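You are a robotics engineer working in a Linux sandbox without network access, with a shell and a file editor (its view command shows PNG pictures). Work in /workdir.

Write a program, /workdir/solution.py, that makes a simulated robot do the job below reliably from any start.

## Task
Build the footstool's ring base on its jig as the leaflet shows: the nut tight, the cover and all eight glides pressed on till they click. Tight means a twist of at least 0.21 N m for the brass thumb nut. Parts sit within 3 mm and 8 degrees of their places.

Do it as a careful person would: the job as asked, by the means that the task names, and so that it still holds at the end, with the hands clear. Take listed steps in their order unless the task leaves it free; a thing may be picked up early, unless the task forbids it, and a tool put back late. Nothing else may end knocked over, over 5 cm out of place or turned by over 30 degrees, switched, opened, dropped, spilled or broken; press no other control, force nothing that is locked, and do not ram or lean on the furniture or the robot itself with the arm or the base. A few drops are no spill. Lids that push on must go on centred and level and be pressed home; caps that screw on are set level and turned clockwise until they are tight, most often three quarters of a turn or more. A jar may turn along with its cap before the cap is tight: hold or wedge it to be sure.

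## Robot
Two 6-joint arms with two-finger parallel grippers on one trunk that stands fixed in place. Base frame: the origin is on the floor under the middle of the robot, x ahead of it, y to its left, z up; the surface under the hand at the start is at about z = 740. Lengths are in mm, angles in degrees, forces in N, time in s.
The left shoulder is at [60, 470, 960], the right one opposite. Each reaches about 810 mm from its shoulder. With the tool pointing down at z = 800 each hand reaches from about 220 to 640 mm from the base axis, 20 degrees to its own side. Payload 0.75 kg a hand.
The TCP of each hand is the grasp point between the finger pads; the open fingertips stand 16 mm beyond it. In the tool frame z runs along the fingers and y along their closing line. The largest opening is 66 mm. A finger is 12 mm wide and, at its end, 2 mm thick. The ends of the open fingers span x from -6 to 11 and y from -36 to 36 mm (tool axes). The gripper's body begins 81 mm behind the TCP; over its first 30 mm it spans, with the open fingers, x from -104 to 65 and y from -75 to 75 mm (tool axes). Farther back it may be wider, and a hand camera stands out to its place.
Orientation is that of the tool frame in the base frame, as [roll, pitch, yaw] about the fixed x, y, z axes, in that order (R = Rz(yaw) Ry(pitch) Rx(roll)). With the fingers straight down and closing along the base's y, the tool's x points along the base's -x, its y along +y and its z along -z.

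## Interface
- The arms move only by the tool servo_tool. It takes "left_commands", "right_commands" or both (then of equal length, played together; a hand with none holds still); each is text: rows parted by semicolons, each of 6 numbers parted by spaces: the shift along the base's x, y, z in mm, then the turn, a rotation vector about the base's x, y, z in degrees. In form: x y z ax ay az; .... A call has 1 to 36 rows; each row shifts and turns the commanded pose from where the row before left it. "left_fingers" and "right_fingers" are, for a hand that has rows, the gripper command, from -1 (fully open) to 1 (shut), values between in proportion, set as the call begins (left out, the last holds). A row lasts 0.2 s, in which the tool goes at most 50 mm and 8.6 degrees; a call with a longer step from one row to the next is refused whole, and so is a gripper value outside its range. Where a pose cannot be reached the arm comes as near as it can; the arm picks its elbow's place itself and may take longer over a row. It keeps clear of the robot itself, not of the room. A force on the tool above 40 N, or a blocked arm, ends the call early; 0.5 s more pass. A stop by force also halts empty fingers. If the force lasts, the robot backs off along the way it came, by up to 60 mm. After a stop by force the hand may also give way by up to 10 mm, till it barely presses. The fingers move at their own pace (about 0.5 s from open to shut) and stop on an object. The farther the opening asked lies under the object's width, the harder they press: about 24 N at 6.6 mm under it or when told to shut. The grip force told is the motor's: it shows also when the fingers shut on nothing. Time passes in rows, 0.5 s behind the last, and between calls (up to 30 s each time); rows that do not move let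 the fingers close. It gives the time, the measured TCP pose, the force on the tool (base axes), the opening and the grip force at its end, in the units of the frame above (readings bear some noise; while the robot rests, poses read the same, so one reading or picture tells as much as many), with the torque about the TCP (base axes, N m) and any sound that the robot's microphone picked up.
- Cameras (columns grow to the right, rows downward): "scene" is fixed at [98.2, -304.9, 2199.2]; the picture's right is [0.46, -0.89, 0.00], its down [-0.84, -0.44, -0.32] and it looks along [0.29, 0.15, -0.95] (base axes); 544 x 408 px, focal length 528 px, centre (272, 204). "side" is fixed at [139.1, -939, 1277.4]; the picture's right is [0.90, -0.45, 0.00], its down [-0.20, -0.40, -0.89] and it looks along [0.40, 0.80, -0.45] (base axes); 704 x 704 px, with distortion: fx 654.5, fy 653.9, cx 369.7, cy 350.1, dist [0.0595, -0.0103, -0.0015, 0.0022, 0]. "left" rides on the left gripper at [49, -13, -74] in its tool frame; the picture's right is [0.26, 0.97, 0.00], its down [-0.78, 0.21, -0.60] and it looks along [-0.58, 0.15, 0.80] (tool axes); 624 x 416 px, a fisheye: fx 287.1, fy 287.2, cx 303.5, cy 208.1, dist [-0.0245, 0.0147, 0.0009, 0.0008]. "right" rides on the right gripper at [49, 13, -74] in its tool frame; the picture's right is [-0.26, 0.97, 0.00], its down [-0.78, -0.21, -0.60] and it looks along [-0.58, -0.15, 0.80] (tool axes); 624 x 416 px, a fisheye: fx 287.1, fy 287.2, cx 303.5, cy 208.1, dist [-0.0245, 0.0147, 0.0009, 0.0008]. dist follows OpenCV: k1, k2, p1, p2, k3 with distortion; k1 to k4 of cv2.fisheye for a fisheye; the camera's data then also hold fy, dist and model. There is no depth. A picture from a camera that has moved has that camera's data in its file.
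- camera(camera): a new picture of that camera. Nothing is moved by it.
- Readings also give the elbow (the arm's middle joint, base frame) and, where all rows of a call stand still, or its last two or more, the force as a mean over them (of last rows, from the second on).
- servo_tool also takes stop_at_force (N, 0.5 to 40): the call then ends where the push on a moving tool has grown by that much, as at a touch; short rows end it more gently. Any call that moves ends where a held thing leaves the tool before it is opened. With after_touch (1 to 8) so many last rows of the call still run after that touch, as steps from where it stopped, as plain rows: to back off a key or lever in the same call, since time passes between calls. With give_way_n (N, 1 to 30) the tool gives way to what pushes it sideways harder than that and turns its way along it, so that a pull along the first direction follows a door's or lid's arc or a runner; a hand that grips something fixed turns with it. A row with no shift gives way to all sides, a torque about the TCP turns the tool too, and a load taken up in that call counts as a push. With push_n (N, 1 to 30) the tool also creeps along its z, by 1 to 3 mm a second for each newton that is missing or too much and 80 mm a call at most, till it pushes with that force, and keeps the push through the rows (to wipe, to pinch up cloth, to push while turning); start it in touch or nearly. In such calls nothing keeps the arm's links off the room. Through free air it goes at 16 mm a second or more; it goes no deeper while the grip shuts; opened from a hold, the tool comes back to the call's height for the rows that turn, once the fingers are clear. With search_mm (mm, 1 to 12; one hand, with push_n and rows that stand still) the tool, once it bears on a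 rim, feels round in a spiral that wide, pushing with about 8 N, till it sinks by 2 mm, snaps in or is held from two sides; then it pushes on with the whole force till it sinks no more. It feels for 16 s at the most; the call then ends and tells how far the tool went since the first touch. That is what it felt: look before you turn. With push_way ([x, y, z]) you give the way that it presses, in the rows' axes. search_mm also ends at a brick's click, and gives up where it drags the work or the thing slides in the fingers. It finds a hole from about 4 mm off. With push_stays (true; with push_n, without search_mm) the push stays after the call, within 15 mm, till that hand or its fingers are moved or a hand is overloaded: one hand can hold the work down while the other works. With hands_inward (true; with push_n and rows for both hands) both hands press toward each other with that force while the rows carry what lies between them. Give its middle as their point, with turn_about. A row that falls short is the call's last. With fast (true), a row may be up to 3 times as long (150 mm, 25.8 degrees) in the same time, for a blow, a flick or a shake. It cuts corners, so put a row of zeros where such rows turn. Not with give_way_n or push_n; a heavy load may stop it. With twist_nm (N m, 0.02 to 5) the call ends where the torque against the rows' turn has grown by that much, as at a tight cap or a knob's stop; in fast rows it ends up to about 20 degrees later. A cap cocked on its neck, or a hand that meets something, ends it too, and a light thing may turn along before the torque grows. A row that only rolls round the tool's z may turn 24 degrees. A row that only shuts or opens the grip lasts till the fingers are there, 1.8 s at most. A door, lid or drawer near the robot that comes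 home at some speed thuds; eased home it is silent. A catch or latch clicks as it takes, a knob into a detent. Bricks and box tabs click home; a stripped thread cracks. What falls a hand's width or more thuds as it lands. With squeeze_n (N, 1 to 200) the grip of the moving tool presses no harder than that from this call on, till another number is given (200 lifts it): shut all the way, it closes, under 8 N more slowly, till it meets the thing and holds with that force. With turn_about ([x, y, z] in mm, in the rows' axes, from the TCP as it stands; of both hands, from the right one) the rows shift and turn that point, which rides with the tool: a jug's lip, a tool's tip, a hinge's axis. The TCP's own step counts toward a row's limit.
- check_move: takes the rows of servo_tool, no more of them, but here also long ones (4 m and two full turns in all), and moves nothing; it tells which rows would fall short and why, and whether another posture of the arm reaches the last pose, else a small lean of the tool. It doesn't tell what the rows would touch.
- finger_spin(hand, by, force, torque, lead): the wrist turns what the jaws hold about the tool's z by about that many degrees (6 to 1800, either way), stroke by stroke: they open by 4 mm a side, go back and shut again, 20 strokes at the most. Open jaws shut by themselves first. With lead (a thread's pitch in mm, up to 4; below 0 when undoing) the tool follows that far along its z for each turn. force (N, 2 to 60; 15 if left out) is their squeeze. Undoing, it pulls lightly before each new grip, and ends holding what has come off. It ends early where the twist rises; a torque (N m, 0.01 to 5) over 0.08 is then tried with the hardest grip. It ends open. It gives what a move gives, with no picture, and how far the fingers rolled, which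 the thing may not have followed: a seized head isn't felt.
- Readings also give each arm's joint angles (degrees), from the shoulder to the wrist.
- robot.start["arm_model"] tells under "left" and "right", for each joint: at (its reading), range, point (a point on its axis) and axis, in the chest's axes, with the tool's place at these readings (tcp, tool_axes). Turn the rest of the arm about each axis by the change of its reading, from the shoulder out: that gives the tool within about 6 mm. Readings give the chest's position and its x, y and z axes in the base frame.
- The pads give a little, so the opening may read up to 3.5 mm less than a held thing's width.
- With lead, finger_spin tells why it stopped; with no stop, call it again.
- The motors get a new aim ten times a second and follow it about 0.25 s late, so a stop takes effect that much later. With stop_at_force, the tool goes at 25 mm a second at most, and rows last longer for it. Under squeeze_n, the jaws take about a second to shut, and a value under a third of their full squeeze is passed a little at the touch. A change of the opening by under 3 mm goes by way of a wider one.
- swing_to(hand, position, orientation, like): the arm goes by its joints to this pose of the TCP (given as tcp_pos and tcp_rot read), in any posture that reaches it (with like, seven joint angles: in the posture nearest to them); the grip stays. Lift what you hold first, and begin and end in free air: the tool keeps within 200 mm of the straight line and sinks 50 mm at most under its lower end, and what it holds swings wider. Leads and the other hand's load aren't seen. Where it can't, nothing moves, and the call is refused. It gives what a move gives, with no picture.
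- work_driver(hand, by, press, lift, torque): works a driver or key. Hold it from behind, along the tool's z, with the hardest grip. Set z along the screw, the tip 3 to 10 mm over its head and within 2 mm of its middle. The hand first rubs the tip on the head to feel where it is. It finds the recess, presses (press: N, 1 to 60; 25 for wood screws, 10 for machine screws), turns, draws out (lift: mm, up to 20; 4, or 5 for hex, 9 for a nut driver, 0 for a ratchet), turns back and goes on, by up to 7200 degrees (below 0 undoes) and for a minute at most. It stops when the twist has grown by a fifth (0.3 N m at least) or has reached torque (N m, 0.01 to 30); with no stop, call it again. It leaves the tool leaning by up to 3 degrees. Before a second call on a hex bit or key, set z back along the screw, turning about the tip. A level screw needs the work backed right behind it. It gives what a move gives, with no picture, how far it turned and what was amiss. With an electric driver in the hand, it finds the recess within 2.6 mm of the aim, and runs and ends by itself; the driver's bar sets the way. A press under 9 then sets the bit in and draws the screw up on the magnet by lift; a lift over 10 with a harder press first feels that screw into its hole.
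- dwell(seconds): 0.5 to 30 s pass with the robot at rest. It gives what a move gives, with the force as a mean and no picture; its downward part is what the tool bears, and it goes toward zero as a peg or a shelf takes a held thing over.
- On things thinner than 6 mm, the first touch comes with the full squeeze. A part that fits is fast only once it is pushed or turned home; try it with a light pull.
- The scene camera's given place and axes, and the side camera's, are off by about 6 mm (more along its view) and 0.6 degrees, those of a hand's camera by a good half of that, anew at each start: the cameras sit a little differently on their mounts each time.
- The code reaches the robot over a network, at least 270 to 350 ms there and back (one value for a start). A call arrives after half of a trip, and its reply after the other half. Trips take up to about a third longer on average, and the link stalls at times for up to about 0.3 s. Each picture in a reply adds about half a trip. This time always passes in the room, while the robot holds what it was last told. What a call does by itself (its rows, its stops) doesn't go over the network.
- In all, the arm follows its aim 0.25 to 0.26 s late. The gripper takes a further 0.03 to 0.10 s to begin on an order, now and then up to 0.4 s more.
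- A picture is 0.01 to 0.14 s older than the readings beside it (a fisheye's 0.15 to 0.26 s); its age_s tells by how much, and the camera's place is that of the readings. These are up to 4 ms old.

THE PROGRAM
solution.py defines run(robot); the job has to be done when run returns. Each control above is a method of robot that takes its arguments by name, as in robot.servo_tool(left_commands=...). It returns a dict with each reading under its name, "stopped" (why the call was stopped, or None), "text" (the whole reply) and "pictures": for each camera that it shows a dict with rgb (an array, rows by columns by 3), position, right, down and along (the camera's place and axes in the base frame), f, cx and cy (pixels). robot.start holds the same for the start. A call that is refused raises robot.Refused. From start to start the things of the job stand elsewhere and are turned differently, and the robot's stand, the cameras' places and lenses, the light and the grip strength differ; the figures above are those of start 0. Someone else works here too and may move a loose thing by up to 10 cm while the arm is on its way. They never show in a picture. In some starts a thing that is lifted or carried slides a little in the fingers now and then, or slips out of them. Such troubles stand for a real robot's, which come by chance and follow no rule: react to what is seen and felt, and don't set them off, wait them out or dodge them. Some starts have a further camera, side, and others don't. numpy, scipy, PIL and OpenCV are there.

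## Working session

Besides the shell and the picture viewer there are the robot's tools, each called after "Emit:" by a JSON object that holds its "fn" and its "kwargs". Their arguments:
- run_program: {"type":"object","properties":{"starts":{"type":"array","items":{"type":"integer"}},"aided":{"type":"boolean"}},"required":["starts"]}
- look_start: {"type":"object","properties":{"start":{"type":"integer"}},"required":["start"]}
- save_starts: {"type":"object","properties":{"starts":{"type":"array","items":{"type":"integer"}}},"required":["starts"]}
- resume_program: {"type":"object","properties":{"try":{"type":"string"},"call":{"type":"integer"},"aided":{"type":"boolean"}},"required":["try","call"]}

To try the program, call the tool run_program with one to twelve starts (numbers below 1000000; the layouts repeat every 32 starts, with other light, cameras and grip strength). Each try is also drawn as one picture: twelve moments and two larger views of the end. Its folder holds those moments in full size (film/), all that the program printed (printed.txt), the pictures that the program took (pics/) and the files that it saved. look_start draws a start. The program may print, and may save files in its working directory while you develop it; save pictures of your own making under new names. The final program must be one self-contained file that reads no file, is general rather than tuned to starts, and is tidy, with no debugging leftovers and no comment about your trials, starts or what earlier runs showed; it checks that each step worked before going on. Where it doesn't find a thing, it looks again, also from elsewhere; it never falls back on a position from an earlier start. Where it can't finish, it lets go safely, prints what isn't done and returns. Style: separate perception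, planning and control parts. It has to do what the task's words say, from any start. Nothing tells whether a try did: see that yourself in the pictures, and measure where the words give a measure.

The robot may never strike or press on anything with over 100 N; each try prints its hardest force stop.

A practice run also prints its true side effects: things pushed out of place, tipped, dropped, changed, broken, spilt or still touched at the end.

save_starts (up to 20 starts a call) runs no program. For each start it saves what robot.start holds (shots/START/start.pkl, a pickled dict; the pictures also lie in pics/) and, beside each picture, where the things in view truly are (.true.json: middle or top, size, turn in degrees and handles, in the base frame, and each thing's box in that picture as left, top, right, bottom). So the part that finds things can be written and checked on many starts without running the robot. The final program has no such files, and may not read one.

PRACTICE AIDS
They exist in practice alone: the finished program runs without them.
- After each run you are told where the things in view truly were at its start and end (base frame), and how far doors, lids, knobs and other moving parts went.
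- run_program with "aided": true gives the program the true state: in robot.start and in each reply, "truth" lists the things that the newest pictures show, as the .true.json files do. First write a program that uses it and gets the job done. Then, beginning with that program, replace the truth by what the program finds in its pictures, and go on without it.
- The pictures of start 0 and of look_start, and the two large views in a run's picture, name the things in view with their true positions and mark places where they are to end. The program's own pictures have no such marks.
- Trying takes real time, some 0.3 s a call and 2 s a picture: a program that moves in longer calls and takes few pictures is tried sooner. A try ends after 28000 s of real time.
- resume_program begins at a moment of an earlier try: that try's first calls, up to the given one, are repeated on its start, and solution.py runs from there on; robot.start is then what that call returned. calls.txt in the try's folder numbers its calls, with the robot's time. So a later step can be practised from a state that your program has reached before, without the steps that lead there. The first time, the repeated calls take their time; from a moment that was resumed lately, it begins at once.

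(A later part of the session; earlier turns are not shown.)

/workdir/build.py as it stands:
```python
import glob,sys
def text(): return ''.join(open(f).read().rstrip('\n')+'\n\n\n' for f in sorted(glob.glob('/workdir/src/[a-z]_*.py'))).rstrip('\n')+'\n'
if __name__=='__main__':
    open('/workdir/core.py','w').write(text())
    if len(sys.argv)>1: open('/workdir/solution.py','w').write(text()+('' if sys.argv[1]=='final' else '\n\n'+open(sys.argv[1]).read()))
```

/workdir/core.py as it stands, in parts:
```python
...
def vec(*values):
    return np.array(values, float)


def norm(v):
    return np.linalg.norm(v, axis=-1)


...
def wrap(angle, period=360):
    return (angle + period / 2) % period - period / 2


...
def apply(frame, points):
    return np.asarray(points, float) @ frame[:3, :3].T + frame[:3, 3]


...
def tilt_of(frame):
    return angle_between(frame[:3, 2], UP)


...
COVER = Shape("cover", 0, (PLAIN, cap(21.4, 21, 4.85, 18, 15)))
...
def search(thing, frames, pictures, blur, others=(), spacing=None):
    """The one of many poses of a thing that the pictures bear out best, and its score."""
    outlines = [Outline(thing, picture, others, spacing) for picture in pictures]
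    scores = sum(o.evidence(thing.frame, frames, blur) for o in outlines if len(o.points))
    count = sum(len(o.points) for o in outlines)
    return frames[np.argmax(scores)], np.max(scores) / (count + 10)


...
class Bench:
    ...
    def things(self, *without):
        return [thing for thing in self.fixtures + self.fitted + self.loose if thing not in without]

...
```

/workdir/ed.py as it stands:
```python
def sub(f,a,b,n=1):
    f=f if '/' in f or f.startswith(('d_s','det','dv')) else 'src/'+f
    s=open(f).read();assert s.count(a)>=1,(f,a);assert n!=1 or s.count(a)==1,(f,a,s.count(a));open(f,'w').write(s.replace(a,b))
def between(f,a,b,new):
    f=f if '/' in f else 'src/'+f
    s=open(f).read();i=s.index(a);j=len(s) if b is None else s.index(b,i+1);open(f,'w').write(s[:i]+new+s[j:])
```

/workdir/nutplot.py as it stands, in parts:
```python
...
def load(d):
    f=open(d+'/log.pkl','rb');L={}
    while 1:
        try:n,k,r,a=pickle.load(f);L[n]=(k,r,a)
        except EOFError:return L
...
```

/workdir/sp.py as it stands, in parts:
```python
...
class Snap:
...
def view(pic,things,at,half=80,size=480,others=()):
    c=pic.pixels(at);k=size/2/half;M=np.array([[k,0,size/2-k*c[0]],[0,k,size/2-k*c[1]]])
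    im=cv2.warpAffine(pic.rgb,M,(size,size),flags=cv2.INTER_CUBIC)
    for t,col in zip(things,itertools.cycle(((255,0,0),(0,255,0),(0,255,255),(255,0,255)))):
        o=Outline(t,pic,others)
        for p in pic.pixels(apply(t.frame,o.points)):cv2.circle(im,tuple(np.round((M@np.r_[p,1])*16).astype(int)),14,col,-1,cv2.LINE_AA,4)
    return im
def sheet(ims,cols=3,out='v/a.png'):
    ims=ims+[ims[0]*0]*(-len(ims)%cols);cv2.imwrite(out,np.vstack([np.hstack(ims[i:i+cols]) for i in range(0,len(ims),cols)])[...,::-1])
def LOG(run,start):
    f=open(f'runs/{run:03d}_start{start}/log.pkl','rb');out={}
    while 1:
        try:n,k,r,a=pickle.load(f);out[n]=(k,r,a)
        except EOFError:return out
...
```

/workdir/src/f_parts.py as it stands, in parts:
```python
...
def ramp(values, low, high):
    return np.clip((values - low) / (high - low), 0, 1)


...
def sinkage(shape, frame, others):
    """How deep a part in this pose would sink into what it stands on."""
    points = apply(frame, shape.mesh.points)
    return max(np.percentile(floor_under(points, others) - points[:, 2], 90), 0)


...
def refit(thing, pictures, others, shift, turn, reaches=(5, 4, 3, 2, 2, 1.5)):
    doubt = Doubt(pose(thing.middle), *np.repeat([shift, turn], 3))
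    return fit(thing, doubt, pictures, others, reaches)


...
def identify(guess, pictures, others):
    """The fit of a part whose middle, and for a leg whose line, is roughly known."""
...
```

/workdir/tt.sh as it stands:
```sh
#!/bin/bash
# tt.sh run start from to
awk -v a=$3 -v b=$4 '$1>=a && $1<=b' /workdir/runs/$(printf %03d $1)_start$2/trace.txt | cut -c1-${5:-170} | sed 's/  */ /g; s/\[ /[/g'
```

Emit:
{"fn": "run_program", "kwargs": {"starts": [108,109,110,111,112,113], "aided": true}}

```text
start 108: the program ran to its end; ended at 1598 s after 693 calls; force stops 0; side effects: none; picture: runs/041_start108/film.png
truly, at the start (base frame, mm): stool leg middle [359.0, 442.0, 752.0], turned -43.0 degrees; stool leg middle [459.0, 423.0, 782.0], turned -90.0 degrees; stool leg middle [519.0, 423.0, 782.0], turned -90.0 degrees; stool leg middle [683.0, 398.0, 751.0], turned 19.0 degrees; stool hub middle [668.0, -144.0, 779.0], turned -43.0 degrees; clamp disc middle [597.0, -231.0, 759.0], turned -90.0 degrees; brass thumb nut middle [595.0, -295.0, 752.0], turned -107.0 degrees; hub cover middle [518.0, -355.0, 750.0], turned -178.0 degrees; ring glide middle [587.0, -139.0, 756.0], turned -17.0 degrees; ring glide middle [392.0, -278.0, 756.0], turned 109.0 degrees; ring glide middle [334.0, -129.0, 747.0], turned 46.0 degrees; ring glide middle [486.0, -92.0, 756.0], turned 24.0 degrees; ring glide middle [409.0, -131.0, 756.0], turned -76.0 degrees; ring glide middle [534.0, -200.0, 756.0], turned -153.0 degrees; ring glide middle [453.0, -333.0, 747.0], turned -76.0 degrees; ring glide middle [314.0, -17.0, 747.0], turned -174.0 degrees
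truly, at the end (base frame, mm): stool leg middle [573.0, 184.0, 820.0], turned 46.0 degrees; stool leg middle [454.0, 183.0, 820.0], turned 136.0 degrees; stool leg middle [454.0, 64.0, 820.0], turned -135.0 degrees; stool leg middle [573.0, 64.0, 820.0], turned -45.0 degrees; stool hub middle [514.0, 124.0, 789.0], turned -91.0 degrees; clamp disc middle [514.0, 123.0, 809.0], turned 37.0 degrees; brass thumb nut middle [514.0, 124.0, 819.0], turned -118.0 degrees; hub cover middle [514.0, 124.0, 824.0], turned 67.0 degrees; ring glide middle [617.0, 226.0, 853.0], turned 0.0 degrees; ring glide middle [412.0, 21.0, 853.0], turned -41.0 degrees; ring glide middle [514.0, 269.0, 853.0], turned 25.0 degrees; ring glide middle [514.0, -21.0, 853.0], turned -39.0 degrees; ring glide middle [412.0, 226.0, 853.0], turned 86.0 degrees; ring glide middle [617.0, 21.0, 853.0], turned 156.0 degrees; ring glide middle [659.0, 124.0, 853.0], turned 132.0 degrees; ring glide middle [369.0, 124.0, 853.0], turned -103.0 degrees
DONE 693 calls 130 pics 133 cpu (0.35, 2183) 9 ['46:there is no way to pass the hub on', '216:the clamp disc has turned in the fingers', '223:the clamp disc lay badly in the hand', '425:the cover has turned in the fingers', '459:felt']

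start 109: the program ran to its end; ended at 1624 s after 686 calls; force stops 0; side effects: none; picture: runs/041_start109/film.png
truly, at the start (base frame, mm): stool leg middle [364.0, 503.0, 753.0], turned -35.0 degrees; stool leg middle [459.0, 473.0, 782.0], turned -90.0 degrees; stool leg middle [544.0, 515.0, 763.0], turned -72.0 degrees; stool leg middle [639.0, 438.0, 749.0], turned -87.0 degrees; stool hub middle [636.0, -43.0, 783.0], turned -27.0 degrees; clamp disc middle [597.0, -181.0, 759.0], turned -90.0 degrees; brass thumb nut middle [687.0, -189.0, 746.0], turned 176.0 degrees; hub cover middle [548.0, -302.0, 750.0], turned -162.0 degrees; ring glide middle [728.0, -262.0, 747.0], turned 120.0 degrees; ring glide middle [409.0, -271.0, 747.0], turned 65.0 degrees; ring glide middle [442.0, -318.0, 747.0], turned 63.0 degrees; ring glide middle [333.0, -127.0, 747.0], turned 120.0 degrees; ring glide middle [300.0, 15.0, 747.0], turned -115.0 degrees; ring glide middle [451.0, -220.0, 756.0], turned 164.0 degrees; ring glide middle [375.0, -194.0, 756.0], turned 31.0 degrees; ring glide middle [364.0, -263.0, 747.0], turned -129.0 degrees
truly, at the end (base frame, mm): stool leg middle [455.0, 114.0, 820.0], turned -135.0 degrees; stool leg middle [455.0, 234.0, 820.0], turned 136.0 degrees; stool leg middle [574.0, 234.0, 820.0], turned 45.0 degrees; stool leg middle [573.0, 114.0, 820.0], turned -45.0 degrees; stool hub middle [514.0, 174.0, 789.0], turned -2.0 degrees; clamp disc middle [515.0, 174.0, 809.0], turned -36.0 degrees; brass thumb nut middle [514.0, 174.0, 819.0], turned -169.0 degrees; hub cover middle [514.0, 174.0, 824.0], turned -13.0 degrees; ring glide middle [659.0, 174.0, 853.0], turned 160.0 degrees; ring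 glide middle [369.0, 174.0, 853.0], turned 74.0 degrees; ring glide middle [617.0, 277.0, 853.0], turned 56.0 degrees; ring glide middle [617.0, 71.0, 853.0], turned 145.0 degrees; ring glide middle [411.0, 276.0, 853.0], turned -26.0 degrees; ring glide middle [514.0, 29.0, 853.0], turned -96.0 degrees; ring glide middle [411.0, 71.0, 853.0], turned 127.0 degrees; ring glide middle [514.0, 319.0, 853.0], turned 132.0 degrees
DONE 686 calls 118 pics 116 cpu (0.32, 2186) 9 ['110:felt']

start 110: the program ran to its end; ended at 1336 s after 609 calls; force stops 0; side effects: none; picture: runs/041_start110/film.png
truly, at the start (base frame, mm): stool leg middle [339.0, 324.0, 752.0], turned -90.0 degrees; stool leg middle [459.0, 273.0, 782.0], turned -90.0 degrees; stool leg middle [519.0, 273.0, 782.0], turned -90.0 degrees; stool leg middle [579.0, 273.0, 782.0], turned -90.0 degrees; stool hub middle [750.0, -308.0, 774.0], turned 20.0 degrees; clamp disc middle [597.0, -381.0, 759.0], turned -90.0 degrees; brass thumb nut middle [333.0, -280.0, 746.0], turned 88.0 degrees; hub cover middle [427.0, -492.0, 750.0], turned -38.0 degrees; ring glide middle [678.0, -334.0, 747.0], turned 59.0 degrees; ring glide middle [378.0, -259.0, 756.0], turned -131.0 degrees; ring glide middle [608.0, -254.0, 756.0], turned 26.0 degrees; ring glide middle [444.0, -371.0, 756.0], turned 31.0 degrees; ring glide middle [316.0, -105.0, 747.0], turned -159.0 degrees; ring glide middle [697.0, -404.0, 747.0], turned 111.0 degrees; ring glide middle [369.0, -420.0, 756.0], turned 151.0 degrees; ring glide middle [611.0, -463.0, 747.0], turned 79.0 degrees
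truly, at the end (base frame, mm): stool leg middle [579.0, 21.0, 820.0], turned 41.0 degrees; stool leg middle [459.0, 29.0, 820.0], turned 131.0 degrees; stool leg middle [570.0, -98.0, 820.0], turned -49.0 degrees; stool leg middle [451.0, -89.0, 820.0], turned -139.0 degrees; stool hub middle [515.0, -34.0, 789.0], turned 84.0 degrees; clamp disc middle [515.0, -35.0, 809.0], turned -25.0 degrees; brass thumb nut middle [515.0, -34.0, 819.0], turned -32.0 degrees; hub cover middle [515.0, -34.0, 824.0], turned -151.0 degrees; ring glide middle [624.0, 61.0, 853.0], turned 63.0 degrees; ring glide middle [406.0, -130.0, 853.0], turned -100.0 degrees; ring glide middle [419.0, 75.0, 853.0], turned 58.0 degrees; ring glide middle [610.0, -143.0, 853.0], turned -118.0 degrees; ring glide middle [370.0, -24.0, 853.0], turned 174.0 degrees; ring glide middle [525.0, 110.0, 853.0], turned -161.0 degrees; ring glide middle [505.0, -179.0, 853.0], turned -117.0 degrees; ring glide middle [659.0, -44.0, 853.0], turned 43.0 degrees
DONE 609 calls 96 pics 112 cpu (0.33, 2193) 9 []

start 111: the program ran to its end; ended at 1585 s after 708 calls; force stops 0; side effects: none; picture: runs/041_start111/film.png
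truly, at the start (base frame, mm): stool leg middle [413.0, 354.0, 782.0], turned -74.0 degrees; stool leg middle [636.0, 353.0, 749.0], turned -90.0 degrees; stool leg middle [525.0, 325.0, 782.0], turned -91.0 degrees; stool leg middle [585.0, 325.0, 782.0], turned -91.0 degrees; stool hub middle [770.0, -298.0, 774.0], turned 107.0 degrees; clamp disc middle [597.0, -331.0, 759.0], turned -90.0 degrees; brass thumb nut middle [475.0, -456.0, 746.0], turned 104.0 degrees; hub cover middle [563.0, -404.0, 755.0], turned 25.0 degrees; ring glide middle [479.0, -225.0, 756.0], turned 104.0 degrees; ring glide middle [317.0, -360.0, 747.0], turned -75.0 degrees; ring glide middle [606.0, -179.0, 756.0], turned 48.0 degrees; ring glide middle [453.0, -328.0, 756.0], turned 77.0 degrees; ring glide middle [404.0, -412.0, 747.0], turned 63.0 degrees; ring glide middle [317.0, -144.0, 747.0], turned 91.0 degrees; ring glide middle [499.0, -402.0, 747.0], turned -114.0 degrees; ring glide middle [557.0, -250.0, 756.0], turned 158.0 degrees
truly, at the end (base frame, mm): stool leg middle [454.0, 86.0, 820.0], turned 138.0 degrees; stool leg middle [576.0, -29.0, 820.0], turned -43.0 degrees; stool leg middle [572.0, 90.0, 820.0], turned 47.0 degrees; stool leg middle [457.0, -33.0, 820.0], turned -133.0 degrees; stool hub middle [515.0, 28.0, 789.0], turned -180.0 degrees; clamp disc middle [515.0, 29.0, 809.0], turned 31.0 degrees; brass thumb nut middle [515.0, 28.0, 819.0], turned 0.0 degrees; hub cover middle [515.0, 28.0, 824.0], turned 138.0 degrees; ring glide middle [621.0, -71.0, 853.0], turned 130.0 degrees; ring glide middle [370.0, 24.0, 853.0], turned -150.0 degrees; ring glide middle [614.0, 134.0, 853.0], turned -64.0 degrees; ring glide middle [519.0, -117.0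, 853.0], turned 175.0 degrees; ring glide middle [660.0, 32.0, 853.0], turned 23.0 degrees; ring glide middle [416.0, -77.0, 853.0], turned 1.0 degrees; ring glide middle [511.0, 173.0, 853.0], turned 81.0 degrees; ring glide middle [409.0, 127.0, 853.0], turned -90.0 degrees
DONE 708 calls 123 pics 122 cpu (0.32, 2194) 9 ['241:the clamp disc slipped out of the fingers', "253:a clamp disc isn't where it was", '294:the thumb nut has turned in the fingers', '441:felt', '515:felt', '541:felt']

start 112: the program ran to its end; ended at 1282 s after 546 calls; force stops 0; side effects: none; picture: runs/041_start112/film.png
truly, at the start (base frame, mm): stool leg middle [288.0, 441.0, 749.0], turned 70.0 degrees; stool leg middle [382.0, 463.0, 753.0], turned -97.0 degrees; stool leg middle [611.0, 336.0, 749.0], turned -80.0 degrees; stool leg middle [529.0, 373.0, 782.0], turned -90.0 degrees; stool hub middle [547.0, -181.0, 783.0], turned -90.0 degrees; clamp disc middle [547.0, -281.0, 759.0], turned -90.0 degrees; brass thumb nut middle [272.0, -295.0, 746.0], turned 134.0 degrees; hub cover middle [463.0, -315.0, 759.0], turned -94.0 degrees; ring glide middle [472.0, -170.0, 756.0], turned -162.0 degrees; ring glide middle [275.0, -169.0, 747.0], turned 34.0 degrees; ring glide middle [450.0, -422.0, 747.0], turned 82.0 degrees; ring glide middle [626.0, -369.0, 747.0], turned -117.0 degrees; ring glide middle [299.0, -125.0, 752.0], turned -135.0 degrees; ring glide middle [365.0, -289.0, 756.0], turned -156.0 degrees; ring glide middle [418.0, -136.0, 756.0], turned 65.0 degrees; ring glide middle [685.0, -227.0, 747.0], turned 73.0 degrees
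truly, at the end (base frame, mm): stool leg middle [524.0, 134.0, 820.0], turned 46.0 degrees; stool leg middle [405.0, 14.0, 820.0], turned -135.0 degrees; stool leg middle [524.0, 15.0, 820.0], turned -45.0 degrees; stool leg middle [405.0, 133.0, 820.0], turned 136.0 degrees; stool hub middle [464.0, 74.0, 789.0], turned -92.0 degrees; clamp disc middle [465.0, 74.0, 809.0], turned 23.0 degrees; brass thumb nut middle [464.0, 74.0, 819.0], turned -104.0 degrees; hub cover middle [464.0, 74.0, 824.0], turned 25.0 degrees; ring glide middle [567.0, -28.0, 853.0], turned 159.0 degrees; ring glide middle [362.0, -28.0, 853.0], turned 156.0 degrees; ring glide middle [361.0, 177.0, 853.0], turned -162.0 degrees; ring glide middle [464.0, 219.0, 853.0], turned -146.0 degrees; ring glide middle [609.0, 74.0, 853.0], turned 11.0 degrees; ring glide middle [464.0, -71.0, 853.0], turned 131.0 degrees; ring glide middle [319.0, 74.0, 853.0], turned 82.0 degrees; ring glide middle [567.0, 177.0, 853.0], turned 159.0 degrees
DONE 546 calls 92 pics 88 cpu (0.32, 2196) 9 ['81:felt', '161:the clamp disc slipped out of the fingers', '188:felt', '213:felt', '328:felt']

start 113: the program ran to its end; ended at 1332 s after 599 calls; force stops 0; side effects: none; picture: runs/041_start113/film.png
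truly, at the start (base frame, mm): stool leg middle [334.0, 379.0, 755.0], turned -154.0 degrees; stool leg middle [595.0, 357.0, 749.0], turned 92.0 degrees; stool leg middle [464.0, 365.0, 782.0], turned -93.0 degrees; stool leg middle [524.0, 362.0, 782.0], turned -93.0 degrees; stool hub middle [491.0, -404.0, 774.0], turned 30.0 degrees; clamp disc middle [547.0, -281.0, 759.0], turned -90.0 degrees; brass thumb nut middle [618.0, -212.0, 746.0], turned 12.0 degrees; hub cover middle [548.0, -204.0, 759.0], turned -64.0 degrees; ring glide middle [359.0, -382.0, 747.0], turned 79.0 degrees; ring glide middle [684.0, -292.0, 747.0], turned 127.0 degrees; ring glide middle [338.0, -305.0, 756.0], turned 23.0 degrees; ring glide middle [413.0, -408.0, 747.0], turned 128.0 degrees; ring glide middle [296.0, -161.0, 747.0], turned 1.0 degrees; ring glide middle [265.0, 2.0, 747.0], turned -25.0 degrees; ring glide middle [473.0, -228.0, 756.0], turned -135.0 degrees; ring glide middle [270.0, -106.0, 747.0], turned 100.0 degrees
truly, at the end (base frame, mm): stool leg middle [404.0, 15.0, 820.0], turned -135.0 degrees; stool leg middle [523.0, 14.0, 820.0], turned -45.0 degrees; stool leg middle [405.0, 134.0, 820.0], turned 135.0 degrees; stool leg middle [524.0, 134.0, 820.0], turned 45.0 degrees; stool hub middle [464.0, 74.0, 789.0], turned -2.0 degrees; clamp disc middle [464.0, 75.0, 809.0], turned -108.0 degrees; brass thumb nut middle [464.0, 74.0, 819.0], turned 68.0 degrees; hub cover middle [464.0, 74.0, 824.0], turned 25.0 degrees; ring glide middle [319.0, 74.0, 853.0], turned 14.0 degrees; ring glide middle [609.0, 74.0, 853.0], turned -161.0 degrees; ring glide middle [361.0, -28.0, 853.0], turned 179.0 degrees; ring glide middle [566.0, 177.0, 853.0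], turned 121.0 degrees; ring glide middle [464.0, 219.0, 853.0], turned 40.0 degrees; ring glide middle [361.0, 177.0, 853.0], turned -78.0 degrees; ring glide middle [567.0, -28.0, 853.0], turned -173.0 degrees; ring glide middle [464.0, -71.0, 853.0], turned -69.0 degrees
DONE 599 calls 93 pics 88 cpu (0.31, 2150) 9 ['63:felt', '199:felt', '427:felt', '494:felt']
```

```bash
cd /workdir; grep "held\|tighten\|stroke" runs/041_start113/trace.txt | tail -8 | cut -c1-130; for s in 108 109 110 111 112; do grep "tighten\|stroke False" runs/041_start$s/trace.txt | awk '{printf "%s %s %s | ",$2,$3,$4}'; echo; done; ./tt.sh 41 108 200 235 | grep -v track | cut -c1-150; ./tt.sh 41 108 414 432 | grep -v track | cut -c1-150; python3 - <<'E'
from sp import *
L=LOG(41,113);n=[int(l.split()[0]) for l in open('runs/041_start113/trace.txt') if 'tighten' in l][-1]
for i in range(n-22,n):
    r=L[i][1];s='left' if 'left_commands' in L[i][0] else 'right';print(r[s+'_joint angles'][-1],r[s+'_ft_torque'][2],r[s+'_width'],r[s+'_tcp_pos'][2],end=' | ')
print()
for st in (108,109,110,111,112,113):
  out=[]
  for f in sorted(glob.glob(f'runs/041_start{st}/s0*.pkl')):
    t=pickle.load(open(f,'rb'))[2];y={x['name']:x for x in t or []}
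    if all(k in y for k in('brass thumb nut','stool hub','clamp disc')) and norm(vec(*y['brass thumb nut']['centre'])-y['stool hub']['centre'])<39:out.append((f[-8:-4],y['brass thumb nut']['centre'][2],(y['brass thumb nut']['yaw']-y['stool hub']['yaw'])%360,y['clamp disc']['yaw']))
  a=[o for o in out if o[1]>822][-1];b=[o for o in out if o[1]<821][0];print(st,a,b,2160+wrap(a[2]-b[2],360))
E
```

```text
295   held [-0.1  0.5 -2.4  0.2 -0.   0.3]
296   stroke False 2136 0.33 30.5 [ 8.  -7.4  3.6] [ 0.2 -0.6 -2.1  0.3  0.2  0.3]
301   held [ 0.   0.5  0.6 -0.1 -0.5  0.3]
314   tighten 0.31 2150 30.2
427    !! snap stopped in row 2 (right hand): it sank and bears again, or is held from two sides; the commanded pose is now the me
427     felt [  1.6  -2.7 -10.2   1.2  -0.2  -0.5] {'stopped': 'stopped in row 2 (right hand): it sank and bears again, or is held
494    !! snap stopped in row 2 (left hand): it sank and bears again, or is held from two sides; the commanded pose is now the mea
494     felt [ 0.1  1.3 -6.1  0.1  0.1  0.1] {'stopped': 'stopped in row 2 (left hand): it sank and bears again, or is held from t
stroke False 2180 | tighten 0.35 2183 | 
stroke False 2164 | tighten 0.32 2186 | 
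stroke False 2171 | tighten 0.33 2193 | 
stroke False 2172 | tighten 0.32 2194 | 
stroke False 2189 | tighten 0.32 2196 | 
205 identify clamp disc 3 0.78 0.81 n266 [82.5 -354.1 18.9] 0
205 inspected | true [83. -355. 19.] t0 y-90.0 err [-0.5 0.9 -0.1] tilt 0
207 confirmed | true [83. -355. 19.] t0 y-90.0 err [-0.1 1.4 -0.1] tilt 0
207 grip right clamp disc 3 64 53 [24. 59. 48. -0. 68. 10.]
213 gripped 51.8 32.7 [-0.3 -0. -2.2 -0.1 0.2 0.2]
214 put right [-88. -264. 9.] 0 0
216 in hand True | true [-87. -261. 32.] t1 y-62.0 err [-0.4 1.4 -0.3] tilt 1
216 TROUBLE put the clamp disc has turned in the fingers
216 CARRY clamp disc [-87.4 -259.6 31.7] 1 False
216 lay down
221 touched down 26.0 [0.5 -0.3 -26.2 -0.1 0. 0.2] [1. 1.2 1. ]
223 TROUBLE carry the clamp disc lay badly in the hand
223 CARRY clamp disc [-85.5 -328.7 15.4] 2 False
229 identify clamp disc 3 0.86 0.87 n280 [-86. -329.5 13.3] 1
229 inspected | true [-86. -330. 13.] t0 y-70.0 err [-0. 0.5 0.3] tilt 1
231 confirmed | true [-86. -330. 13.] t0 y-70.0 err [0.3 1.1 0. ] tilt 0
231 grip right clamp disc 3 64 53 [35. 38. 92. 3. 51. 40.]
414 identify cover 3 0.54 0.54 n225 [-95.3 -258.4 17.8] 52
414 inspected | true [-95. -257. 19.] t0 y-124.0 err [-0.3 -1.4 1.7] tilt 52
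416 confirmed | true [-95. -257. 19.] t0 y-124.0 err [0. -1.5 1.8] tilt 50
416 grip right cover 2 53 42 [43. 42. 83. 0. 56. 148.]
422 gripped 41.5 33.3 [-0.7 -0.3 -0.7 -0.2 0.2 0.1]
423 put right [1.2 -0.1 74.7] 0 11.0
425 in hand True | true [3. -3. 108.] t50 y39.0 err [-1. 1.9 1. ] tilt 48
425 TROUBLE put the cover has turned in the fingers
425 CARRY cover [2. -1.1 109. ] 48 False
425 put right [-96. -256. 9.] 0 0
427 in hand True | true [-99. -257. 35.] t2 y32.0 err [0. 1.3 -0.9] tilt 1
432 CARRY cover [-96.3 -256.3 19. ] 0 False
139.4 -0.09 44.0 841.6 | 139.4 0.08 44.0 837.3 | 139.4 0.0 44.0 830.7 | 139.4 -0.05 30.5 830.7 | 132.0 -0.33 30.5 831.0 | 133.1 -0.11 44.2 831.1 | 140.6 -0.06 44.2 835.7 | 139.9 0.09 44.2 834.8 | 139.7 0.03 44.2 833.6 | 139.7 -0.02 30.5 833.7 | 139.6 0.01 30.5 833.5 | 138.1 0.19 30.4 833.7 | 136.1 0.21 30.5 833.6 | 134.5 0.3 30.5 833.8 | 132.3 0.34 30.4 833.7 | 131.8 0.41 30.3 833.7 | 130.8 0.39 30.3 833.7 | 129.7 0.35 30.3 833.6 | 128.6 0.4 30.3 833.6 | 127.6 0.41 30.3 833.6 | 126.6 0.43 30.3 833.6 | 125.6 0.46 30.4 833.6 | 
108 ('0319', 826.0, 349.0, 36.0) ('0391', 819.0, 334.0, 37.0) 2175.0
109 ('0275', 826.0, 205.0, -35.0) ('0363', 819.0, 193.0, -36.0) 2172.0
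110 ('0273', 826.0, 258.0, -21.0) ('0370', 819.0, 243.0, -23.0) 2175.0
111 ('0331', 826.0, 208.0, 30.0) ('0418', 819.0, 179.0, 30.0) 2189.0
112 ('0220', 826.0, 3.0, 23.0) ('0301', 819.0, 347.0, 23.0) 2176.0
113 ('0206', 826.0, 56.0, -104.0) ('0318', 819.0, 70.0, -108.0) 2146.0
```

```bash
cd /workdir; sed -n 1,135p src/f_parts.py; python3 - <<'E'
from sp import *
ims=[]
for n in(410,412,414,416,425,427):
    s=Snap(41,108,n);p=[x for x in s.B.loose if x.shape is COVER][0];print(n,tilt_of(p.frame),p.sure);ims.append(view(s.pic,[p],p.middle,60 if n<420 else 100,420))
sheet(ims)
E
```

```text
# ======================================================================================
# Perception: finding the parts
# ======================================================================================

COLOURS = {HUB: 0, LEG: 0, GLIDE: 1, NUT: 2}


def ramp(values, low, high):
    return np.clip((values - low) / (high - low), 0, 1)


def colour_maps(picture, white):
    """How brown, how blue and how brassy each pixel is, if the bench has the colour `white`."""
    red, green, blue = np.moveaxis(cv2.GaussianBlur(picture.logs, (0, 0), 0.8) - white, -1, 0)
    warmth = red - blue
    tinge = green - (red + blue) / 2 - 0.13 * warmth
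    return np.dstack([ramp(-tinge, 0.025, 0.055) * ramp(warmth, 0, 0.07) * ramp(-green, 0, 0.2)
                      * ramp(-warmth, -0.6, -0.45),
                      ramp(-warmth, 0.05, 0.11) * ramp(-red, 0.08, 0.18),
                      ramp(tinge, 0.05, 0.1) * ramp(warmth, 0.3, 0.6)]).astype(np.float32)


def best_pictures(pictures, point, others, count):
    """The pictures that show a point from nearest by."""
    around = point + np.array([15 * level(angle) for angle in range(0, 360, 90)])
    rated = []
    for picture in pictures:
        if picture.shows(picture.pixels(around)).sum() > 1:
            clear = picture.shows(picture.pixels(around)) & ~hidden(around, picture.eye, others)
            rated.append((norm(picture.eye - point) * (2 - clear.mean()), picture))
    return [picture for _, picture in sorted(rated, key=lambda pair: pair[0])[:count]]


def seems_inverted(thing, pictures):
    """Whether a part lies the other way up. A cap tells by its dark hole; a washer is upright."""
    shape = thing.shape
    if shape not in CAPS:
        return shape in (DISC, NUT) and thing.frame[2, 2] < 0
    doubts = -0.03 * thing.frame[2, 2]
    circle = np.array([level(angle) for angle in range(0, 360, 45)])
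    rim = 7.5 if shape is GLIDE else 19.5
    for picture in pictures:
        rise = unit(picture.eye - thing.middle) @ thing.frame[:3, 2]
        points = np.array([1.2 * circle, rim * circle]) + UP * shape.height * (rise > 0)
        pixels = picture.pixels(apply(thing.frame, points))
        if abs(rise) > 0.25 and picture.shows(pixels).mean(1).min() > 0.6:
            middle, around = np.median(sample(picture.logs, pixels).mean(-1), 1)
            doubts += rise * np.clip(around - middle - 0.13, -0.15, 0.3)
    return doubts > 0


def is_convincing(shape, found, pictures, others, least=0.5):
    """Whether a fit lies on clear edges, with the part's own colour within them."""
    if found.share < least or found.count < 12 or sinkage(shape, found.frame, others) > 8:
        return False
    if shape not in COLOURS:
        return True
    colours = []
    for picture in pictures:
        outline = Outline(Thing(shape, found.frame), picture, others)
        inside = apply(found.frame, (outline.points - 3 * outline.outward)[outline.rim])
        pixels = picture.pixels(inside)
        glare = sample(picture.rgb, pixels)[:, :2].min(1) > 248
        colours.extend(np.maximum(sample(picture.maps, pixels)[:, COLOURS[shape]], 0.5 * glare))
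    return found.share + np.mean(colours) > least + 0.22


def sinkage(shape, frame, others):
    """How deep a part in this pose would sink into what it stands on."""
    points = apply(frame, shape.mesh.points)
    return max(np.percentile(floor_under(points, others) - points[:, 2], 90), 0)


def on_floor(shape, frame, others):
    return shifted(frame, UP * sinkage(shape, frame, others))


def refit(thing, pictures, others, shift, turn, reaches=(5, 4, 3, 2, 2, 1.5)):
    doubt = Doubt(pose(thing.middle), *np.repeat([shift, turn], 3))
    return fit(thing, doubt, pictures, others, reaches)


def home_in(thing, doubt, pictures, others):
    """A random search that narrows in on the pose where a thing's edges and colour show best."""
    outlines = [o for o in (Outline(thing, p, others) for p in pictures) if o.rim.sum() > 4]
    if not outlines:
        return thing.frame
    random = np.random.default_rng(0)
    elite = random.normal(size=(40, 6)) * doubt.spread
    for count, softness in ((400, 500), (200, 500), (120, 0), (120, 0)):
        steps = random.multivariate_normal(elite.mean(0), np.cov(elite.T), count)
        frames, scores = doubt.poses(thing.frame, steps), 0
        for outline in outlines:
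            picture = outline.picture
            blur = round(float(np.clip(softness / norm(picture.eye - thing.middle), 1, 3)))
            scores = scores + outline.evidence(thing.frame, frames, blur)
            if thing.shape in COLOURS:
                inside = (outline.points - 3 * outline.outward)[outline.rim][::3]
                colours = sample(picture.maps, picture.pixels(apply_each(frames, inside)))
                scores = scores + colours[..., COLOURS[thing.shape]].sum(1)
        elite = steps[np.argsort(-scores)[:20]]
    return frames[scores.argmax()]


def track(thing, doubt, pictures, others):
    """The fit of a thing that is about where it is thought to be."""
    starts = thing.frame, home_in(thing, doubt, pictures, others)
    fits = [fit(thing, doubt, pictures, others, (9, 6, 4, 3, 2, 2, 1.5), start) for start in starts]
    return max(fits, key=lambda found: found.merit)


def best_fit(guesses, pictures, others):
    """Fits a part from each of several guesses, and goes on with those that fit best."""
    shape = guesses[0].shape

    def merit(found):
        return found.merit - 0.04 * max(sinkage(shape, found.frame, others) - 2, 0)

    turns = {LEG: (15, 6, 5), HUB: (8, 8, 8)}.get(shape, (12, 12, 1))
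    starts = [guess.frame for guess in guesses[:2]]
    for guess in guesses:
        doubt = Doubt(guess.frame @ pose(shape.middle), 5, 5, 5, *turns)
        starts.append(home_in(guess, doubt, pictures[:3], others))
    fits = [refit(Thing(shape, frame), pictures[:3], others, 4, 15, (7, 5, 4, 3, 2))
            for frame in starts]
    fits = [refit(Thing(shape, found.frame), pictures, others, 4, 15, (4, 3, 3, 2, 2, 1.5, 1.5))
            for found in sorted(fits, key=merit)[-3:]]
    return max(fits, key=merit)


def attitudes(tilts, spins=(0,), ways=8):
    """Rotations by each spin about z, then by each tilt, then to face several ways."""
    return [rot(UP * yaw) @ rot(EY * tilt) @ rot(UP * spin) for tilt in tilts for spin in spins
            for yaw in np.arange(ways if tilt % 180 else 1) * 360 / ways]

410 0.08472068548714547 False
412 0.08472068548714547 False
414 0.08472068548714547 False
416 51.85753229479253 False
425 0.2247995494344046 False
427 0.3764930972231703 False
```

View /workdir/v/a.png

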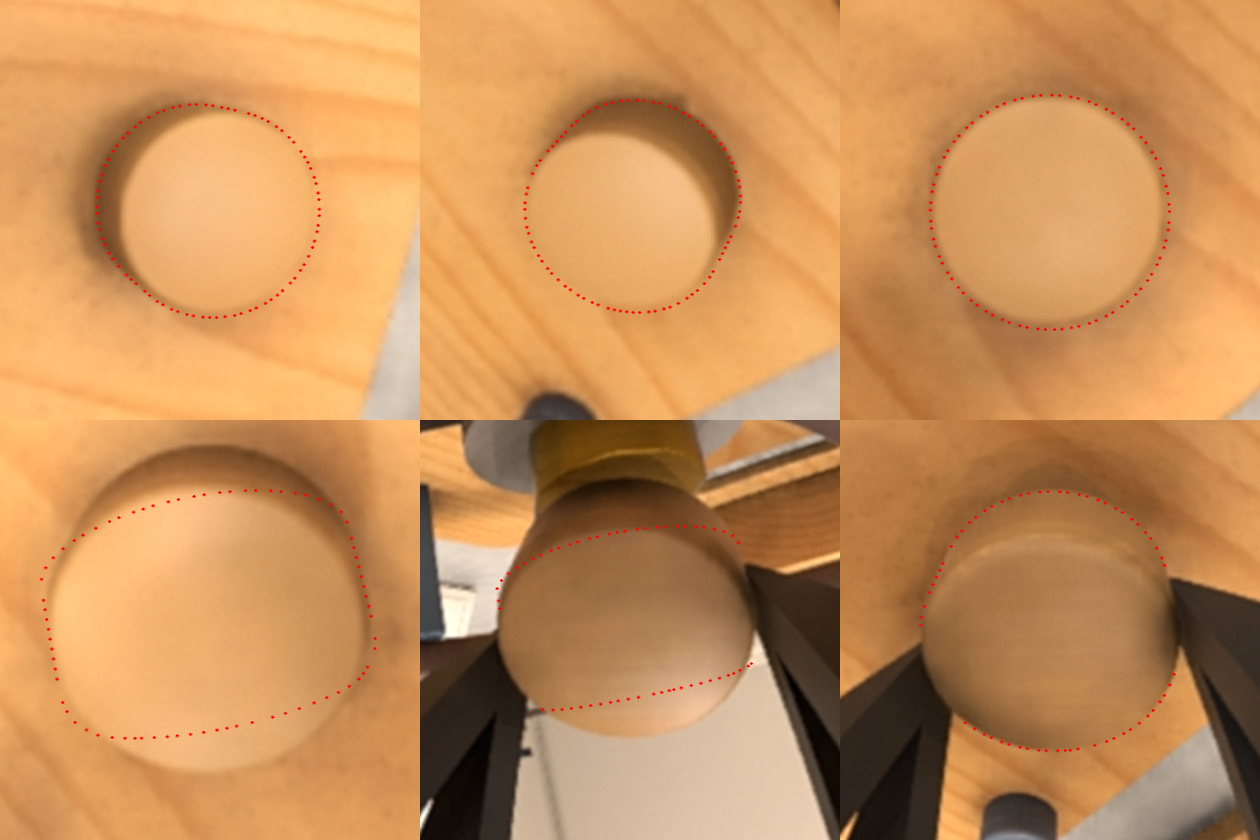

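```bash
cd /workdir; sed -n 135,175p src/f_parts.py; grep -n "class Fit" -A16 src/d_picture.py; grep -h "inspected" runs/02[7-9]*/trace.txt runs/03[0-6]*/trace.txt runs/04*/trace.txt -B1 | grep -v "^--" | paste - - | grep "cover\|glide\|nut\|disc" | sed 's/.*identify \([a-z ]*\) [0-9] \([0-9.]*\) \([0-9.]*\).* t\([0-9]*\) .* tilt \([0-9]*\)/\1,\2,\3,\4,\5/' | awk -F, '{d=$4-$5; if(d>10||d<-10)print; n++} END{print n}'; python3 - <<'E'
from sp import *
S=[Snap(41,108,n) for n in(410,412,414)];s=S[-1];p=[x for x in s.B.loose if x.shape is COVER][0];P=[x.pic for x in S];O=s.B.things(p)
for t in(15,3,0.5):
    f=refit(p,P,O,4,t,(4,3,3,2,2,1.5,1.5));print(t,f.share,f.detail,f.merit,tilt_of(f.frame),sinkage(COVER,f.frame,O))
f=identify(p,P,O);print(f.share,f.detail,f.merit,tilt_of(f.frame),sinkage(COVER,f.frame,O))
E
```

```text
def identify(guess, pictures, others):
    """The fit of a part whose middle, and for a leg whose line, is roughly known."""
    shape = guess.shape
    if shape is LEG:
        found = Fit(guess.frame)
        for rolls in (range(0, 360, 60), (0, -35, 35)):
            rolled = [Thing(LEG, found.frame @ turning(LEG_CHORD * roll, LEG.middle))
                      for roll in rolls]
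            found = best_fit([way for leg in rolled for way in (leg, leg.turned_over())],
                             pictures, others)
        return found
    if shape is HUB:
        rounds = (attitudes((0, 10), range(0, 90, 18), 4),
                  attitudes((84,), ways=16) + attitudes((130,), (0, 30, 60), 12),
                  attitudes((30, 60, 105), (0, 45), 12))
    else:
        rounds = attitudes((0, 25), ways=4), attitudes((25, 55, 90, 180))
    found = Fit(guess.frame)
    for turns in rounds:
        if found.merit < (1.1 if shape is HUB else 1.5):
            guesses = [guess] + [centred(shape, guess.middle, turn) for turn in turns]
            found = max(found, best_fit(guesses, pictures, others), key=lambda found: found.merit)
    thing = Thing(shape, found.frame)
    if seems_inverted(thing, pictures):
        found = refit(thing.turned_over(), pictures, others, 2, 4, (2, 1.5))
    return found


class Finder:
    """Seeks parts in a set of pictures, laid over each other as seen from above."""

    CELL, CREDIBLE = 2.5, 0.7
    LAYERS = np.r_[6:60:7.0, 64:110:10]

    def __init__(self, pictures, bench):
        self.pictures, self.fixed = pictures, bench.fixtures + bench.fitted
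        x, y = np.mgrid[-230:330:self.CELL, -560:640:self.CELL]
        self.ground = apply(bench.home, np.dstack([x, y, 0 * x])).astype(np.float32)
        self.open = bench.margin(self.ground) > -12
198:class Fit:
199-    frame: np.ndarray
200-    share: float = 0  # of the rim that should show, how much was found in its place
201-    detail: float = 0  # the same for rim and creases together
202-    count: int = 0  # points of the rim that should show
203-    information: np.ndarray = None  # on a step in the axes of the doubt
204-
205-    @property
206-    def merit(self):
207-        return self.share + self.detail
208-
209-
210-def fit(thing, doubt, pictures, others=(), reaches=(4, 3, 2, 2, 1.5), start=None):
211-    """Moves a thing, within the doubt on its pose, till its edges lie on those in the pictures."""
212-    frame = thing.frame if start is None else start
213-    into = inverse(doubt.about)
214-    step = step_between(np.eye(4), into @ frame @ inverse(thing.frame) @ doubt.about)
cover,0.54,0.54,0,52
206
15 0.5291119458893594 0.5291119458893594 1.0582238917787188 5.068041331863466 2.092243340106315
3 0.5225232482865609 0.5225232482865609 1.0450464965731219 3.7327391040035636 2.158172415757818
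0.5 0.47738518259132245 0.47738518259132245 0.9547703651826449 0.39887439592793217 2.1878332253085775
0.5373886911336934 0.5373886911336934 1.0747773822673867 51.85753229479253 2.8758392049936075
```

```bash
cd /workdir; python3 - <<'E'
from ed import *
sub('f_parts.py','''def best_fit(guesses, pictures, others):
    """Fits a part from each of several guesses, and goes on with those that fit best."""
    shape = guesses[0].shape

    def merit(found):
        return found.merit - 0.04 * max(sinkage(shape, found.frame, others) - 2, 0)

''','''def resting_merit(shape, others, found):
    """The merit of a fit, less where the part would sink in or, if it is round, teeter."""
    teeter = 0 if shape.period else ramp(abs(wrap(tilt_of(found.frame), 90)), 20, 35)
    return found.merit - 0.04 * max(sinkage(shape, found.frame, others) - 2, 0) - 0.18 * teeter


def best_fit(guesses, pictures, others):
    """Fits a part from each of several guesses, and goes on with those that fit best."""
    shape = guesses[0].shape
    merit = functools.partial(resting_merit, shape, others)
''')
sub('f_parts.py','''            found = max(found, best_fit(guesses, pictures, others), key=lambda found: found.merit)
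''','''            found = max(found, best_fit(guesses, pictures, others),
                        key=functools.partial(resting_merit, shape, others))
''')
E
python3 build.py d_trace.py; cat > t.py <<'E'
from sp import *
import re
for f in sorted(glob.glob('runs/02[7-9]*/trace.txt')+glob.glob('runs/03[0-6]*/trace.txt')+glob.glob('runs/041*/trace.txt')):
    T=[l for l in open(f) if 'identify' in l or 'inspected' in l];d=os.path.dirname(f)
    for a,b in zip(T,T[1:]):
        m=re.search(r'inspected.* t(\d+) .*tilt (\d+)',b);k=re.search(r'identify ([a-z ]+) (\d)',a)
        if not(m and k) or k[1] in('hub','leg') or not(k[1]=='cover' or 8<int(m[1])%90<82):continue
        n=int(b.split()[0]);fs=[x for x in sorted(glob.glob(d+'/s0*.pkl')) if int(x[-8:-4])<=n][-int(k[2]):]
        S=[Snap(x) for x in fs];s=S[-1];at=apply(s.B.home,np.array(re.search(r'\[(.*?)\]',a)[1].split(),float));p=min([x for x in s.B.loose if x.shape.name==k[1]],key=lambda x:norm(x.middle-at))
        g=identify(p,[x.pic for x in S],s.B.things(p));print(f'{k[1][:3]} {m[1]}/{m[2]}/{tilt_of(g.frame):.0f} {g.share:.2f}',end=' | ',flush=True)
E
python3 - < t.py
```

```text
cov 0/3/3 0.64 | cov 0/4/4 0.56 | cov 0/2/2 0.68 | cov 0/2/2 0.68 | cov 0/2/2 0.66 | cov 0/3/3 0.68 | cov 0/3/3 0.63 | cov 0/3/3 0.65 | cov 0/1/1 0.84 | cov 0/7/7 0.53 | cov 0/2/2 0.61 | cov 0/4/4 0.57 | cov 0/52/5 0.52 | cov 0/4/4 0.63 | cov 0/2/2 0.82 | cov 0/5/5 0.70 | cov 0/5/5 0.60 | 
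```

```bash
cd /workdir; python3 build.py final; awk 'length>100' solution.py | head; python3 -m pyflakes solution.py 2>&1 | head -5; md5sum solution.py
```

```text
python3.13: No module named pyflakes
918ae25eb6966c0cb0fd5eb3b8bc291f  solution.py
```

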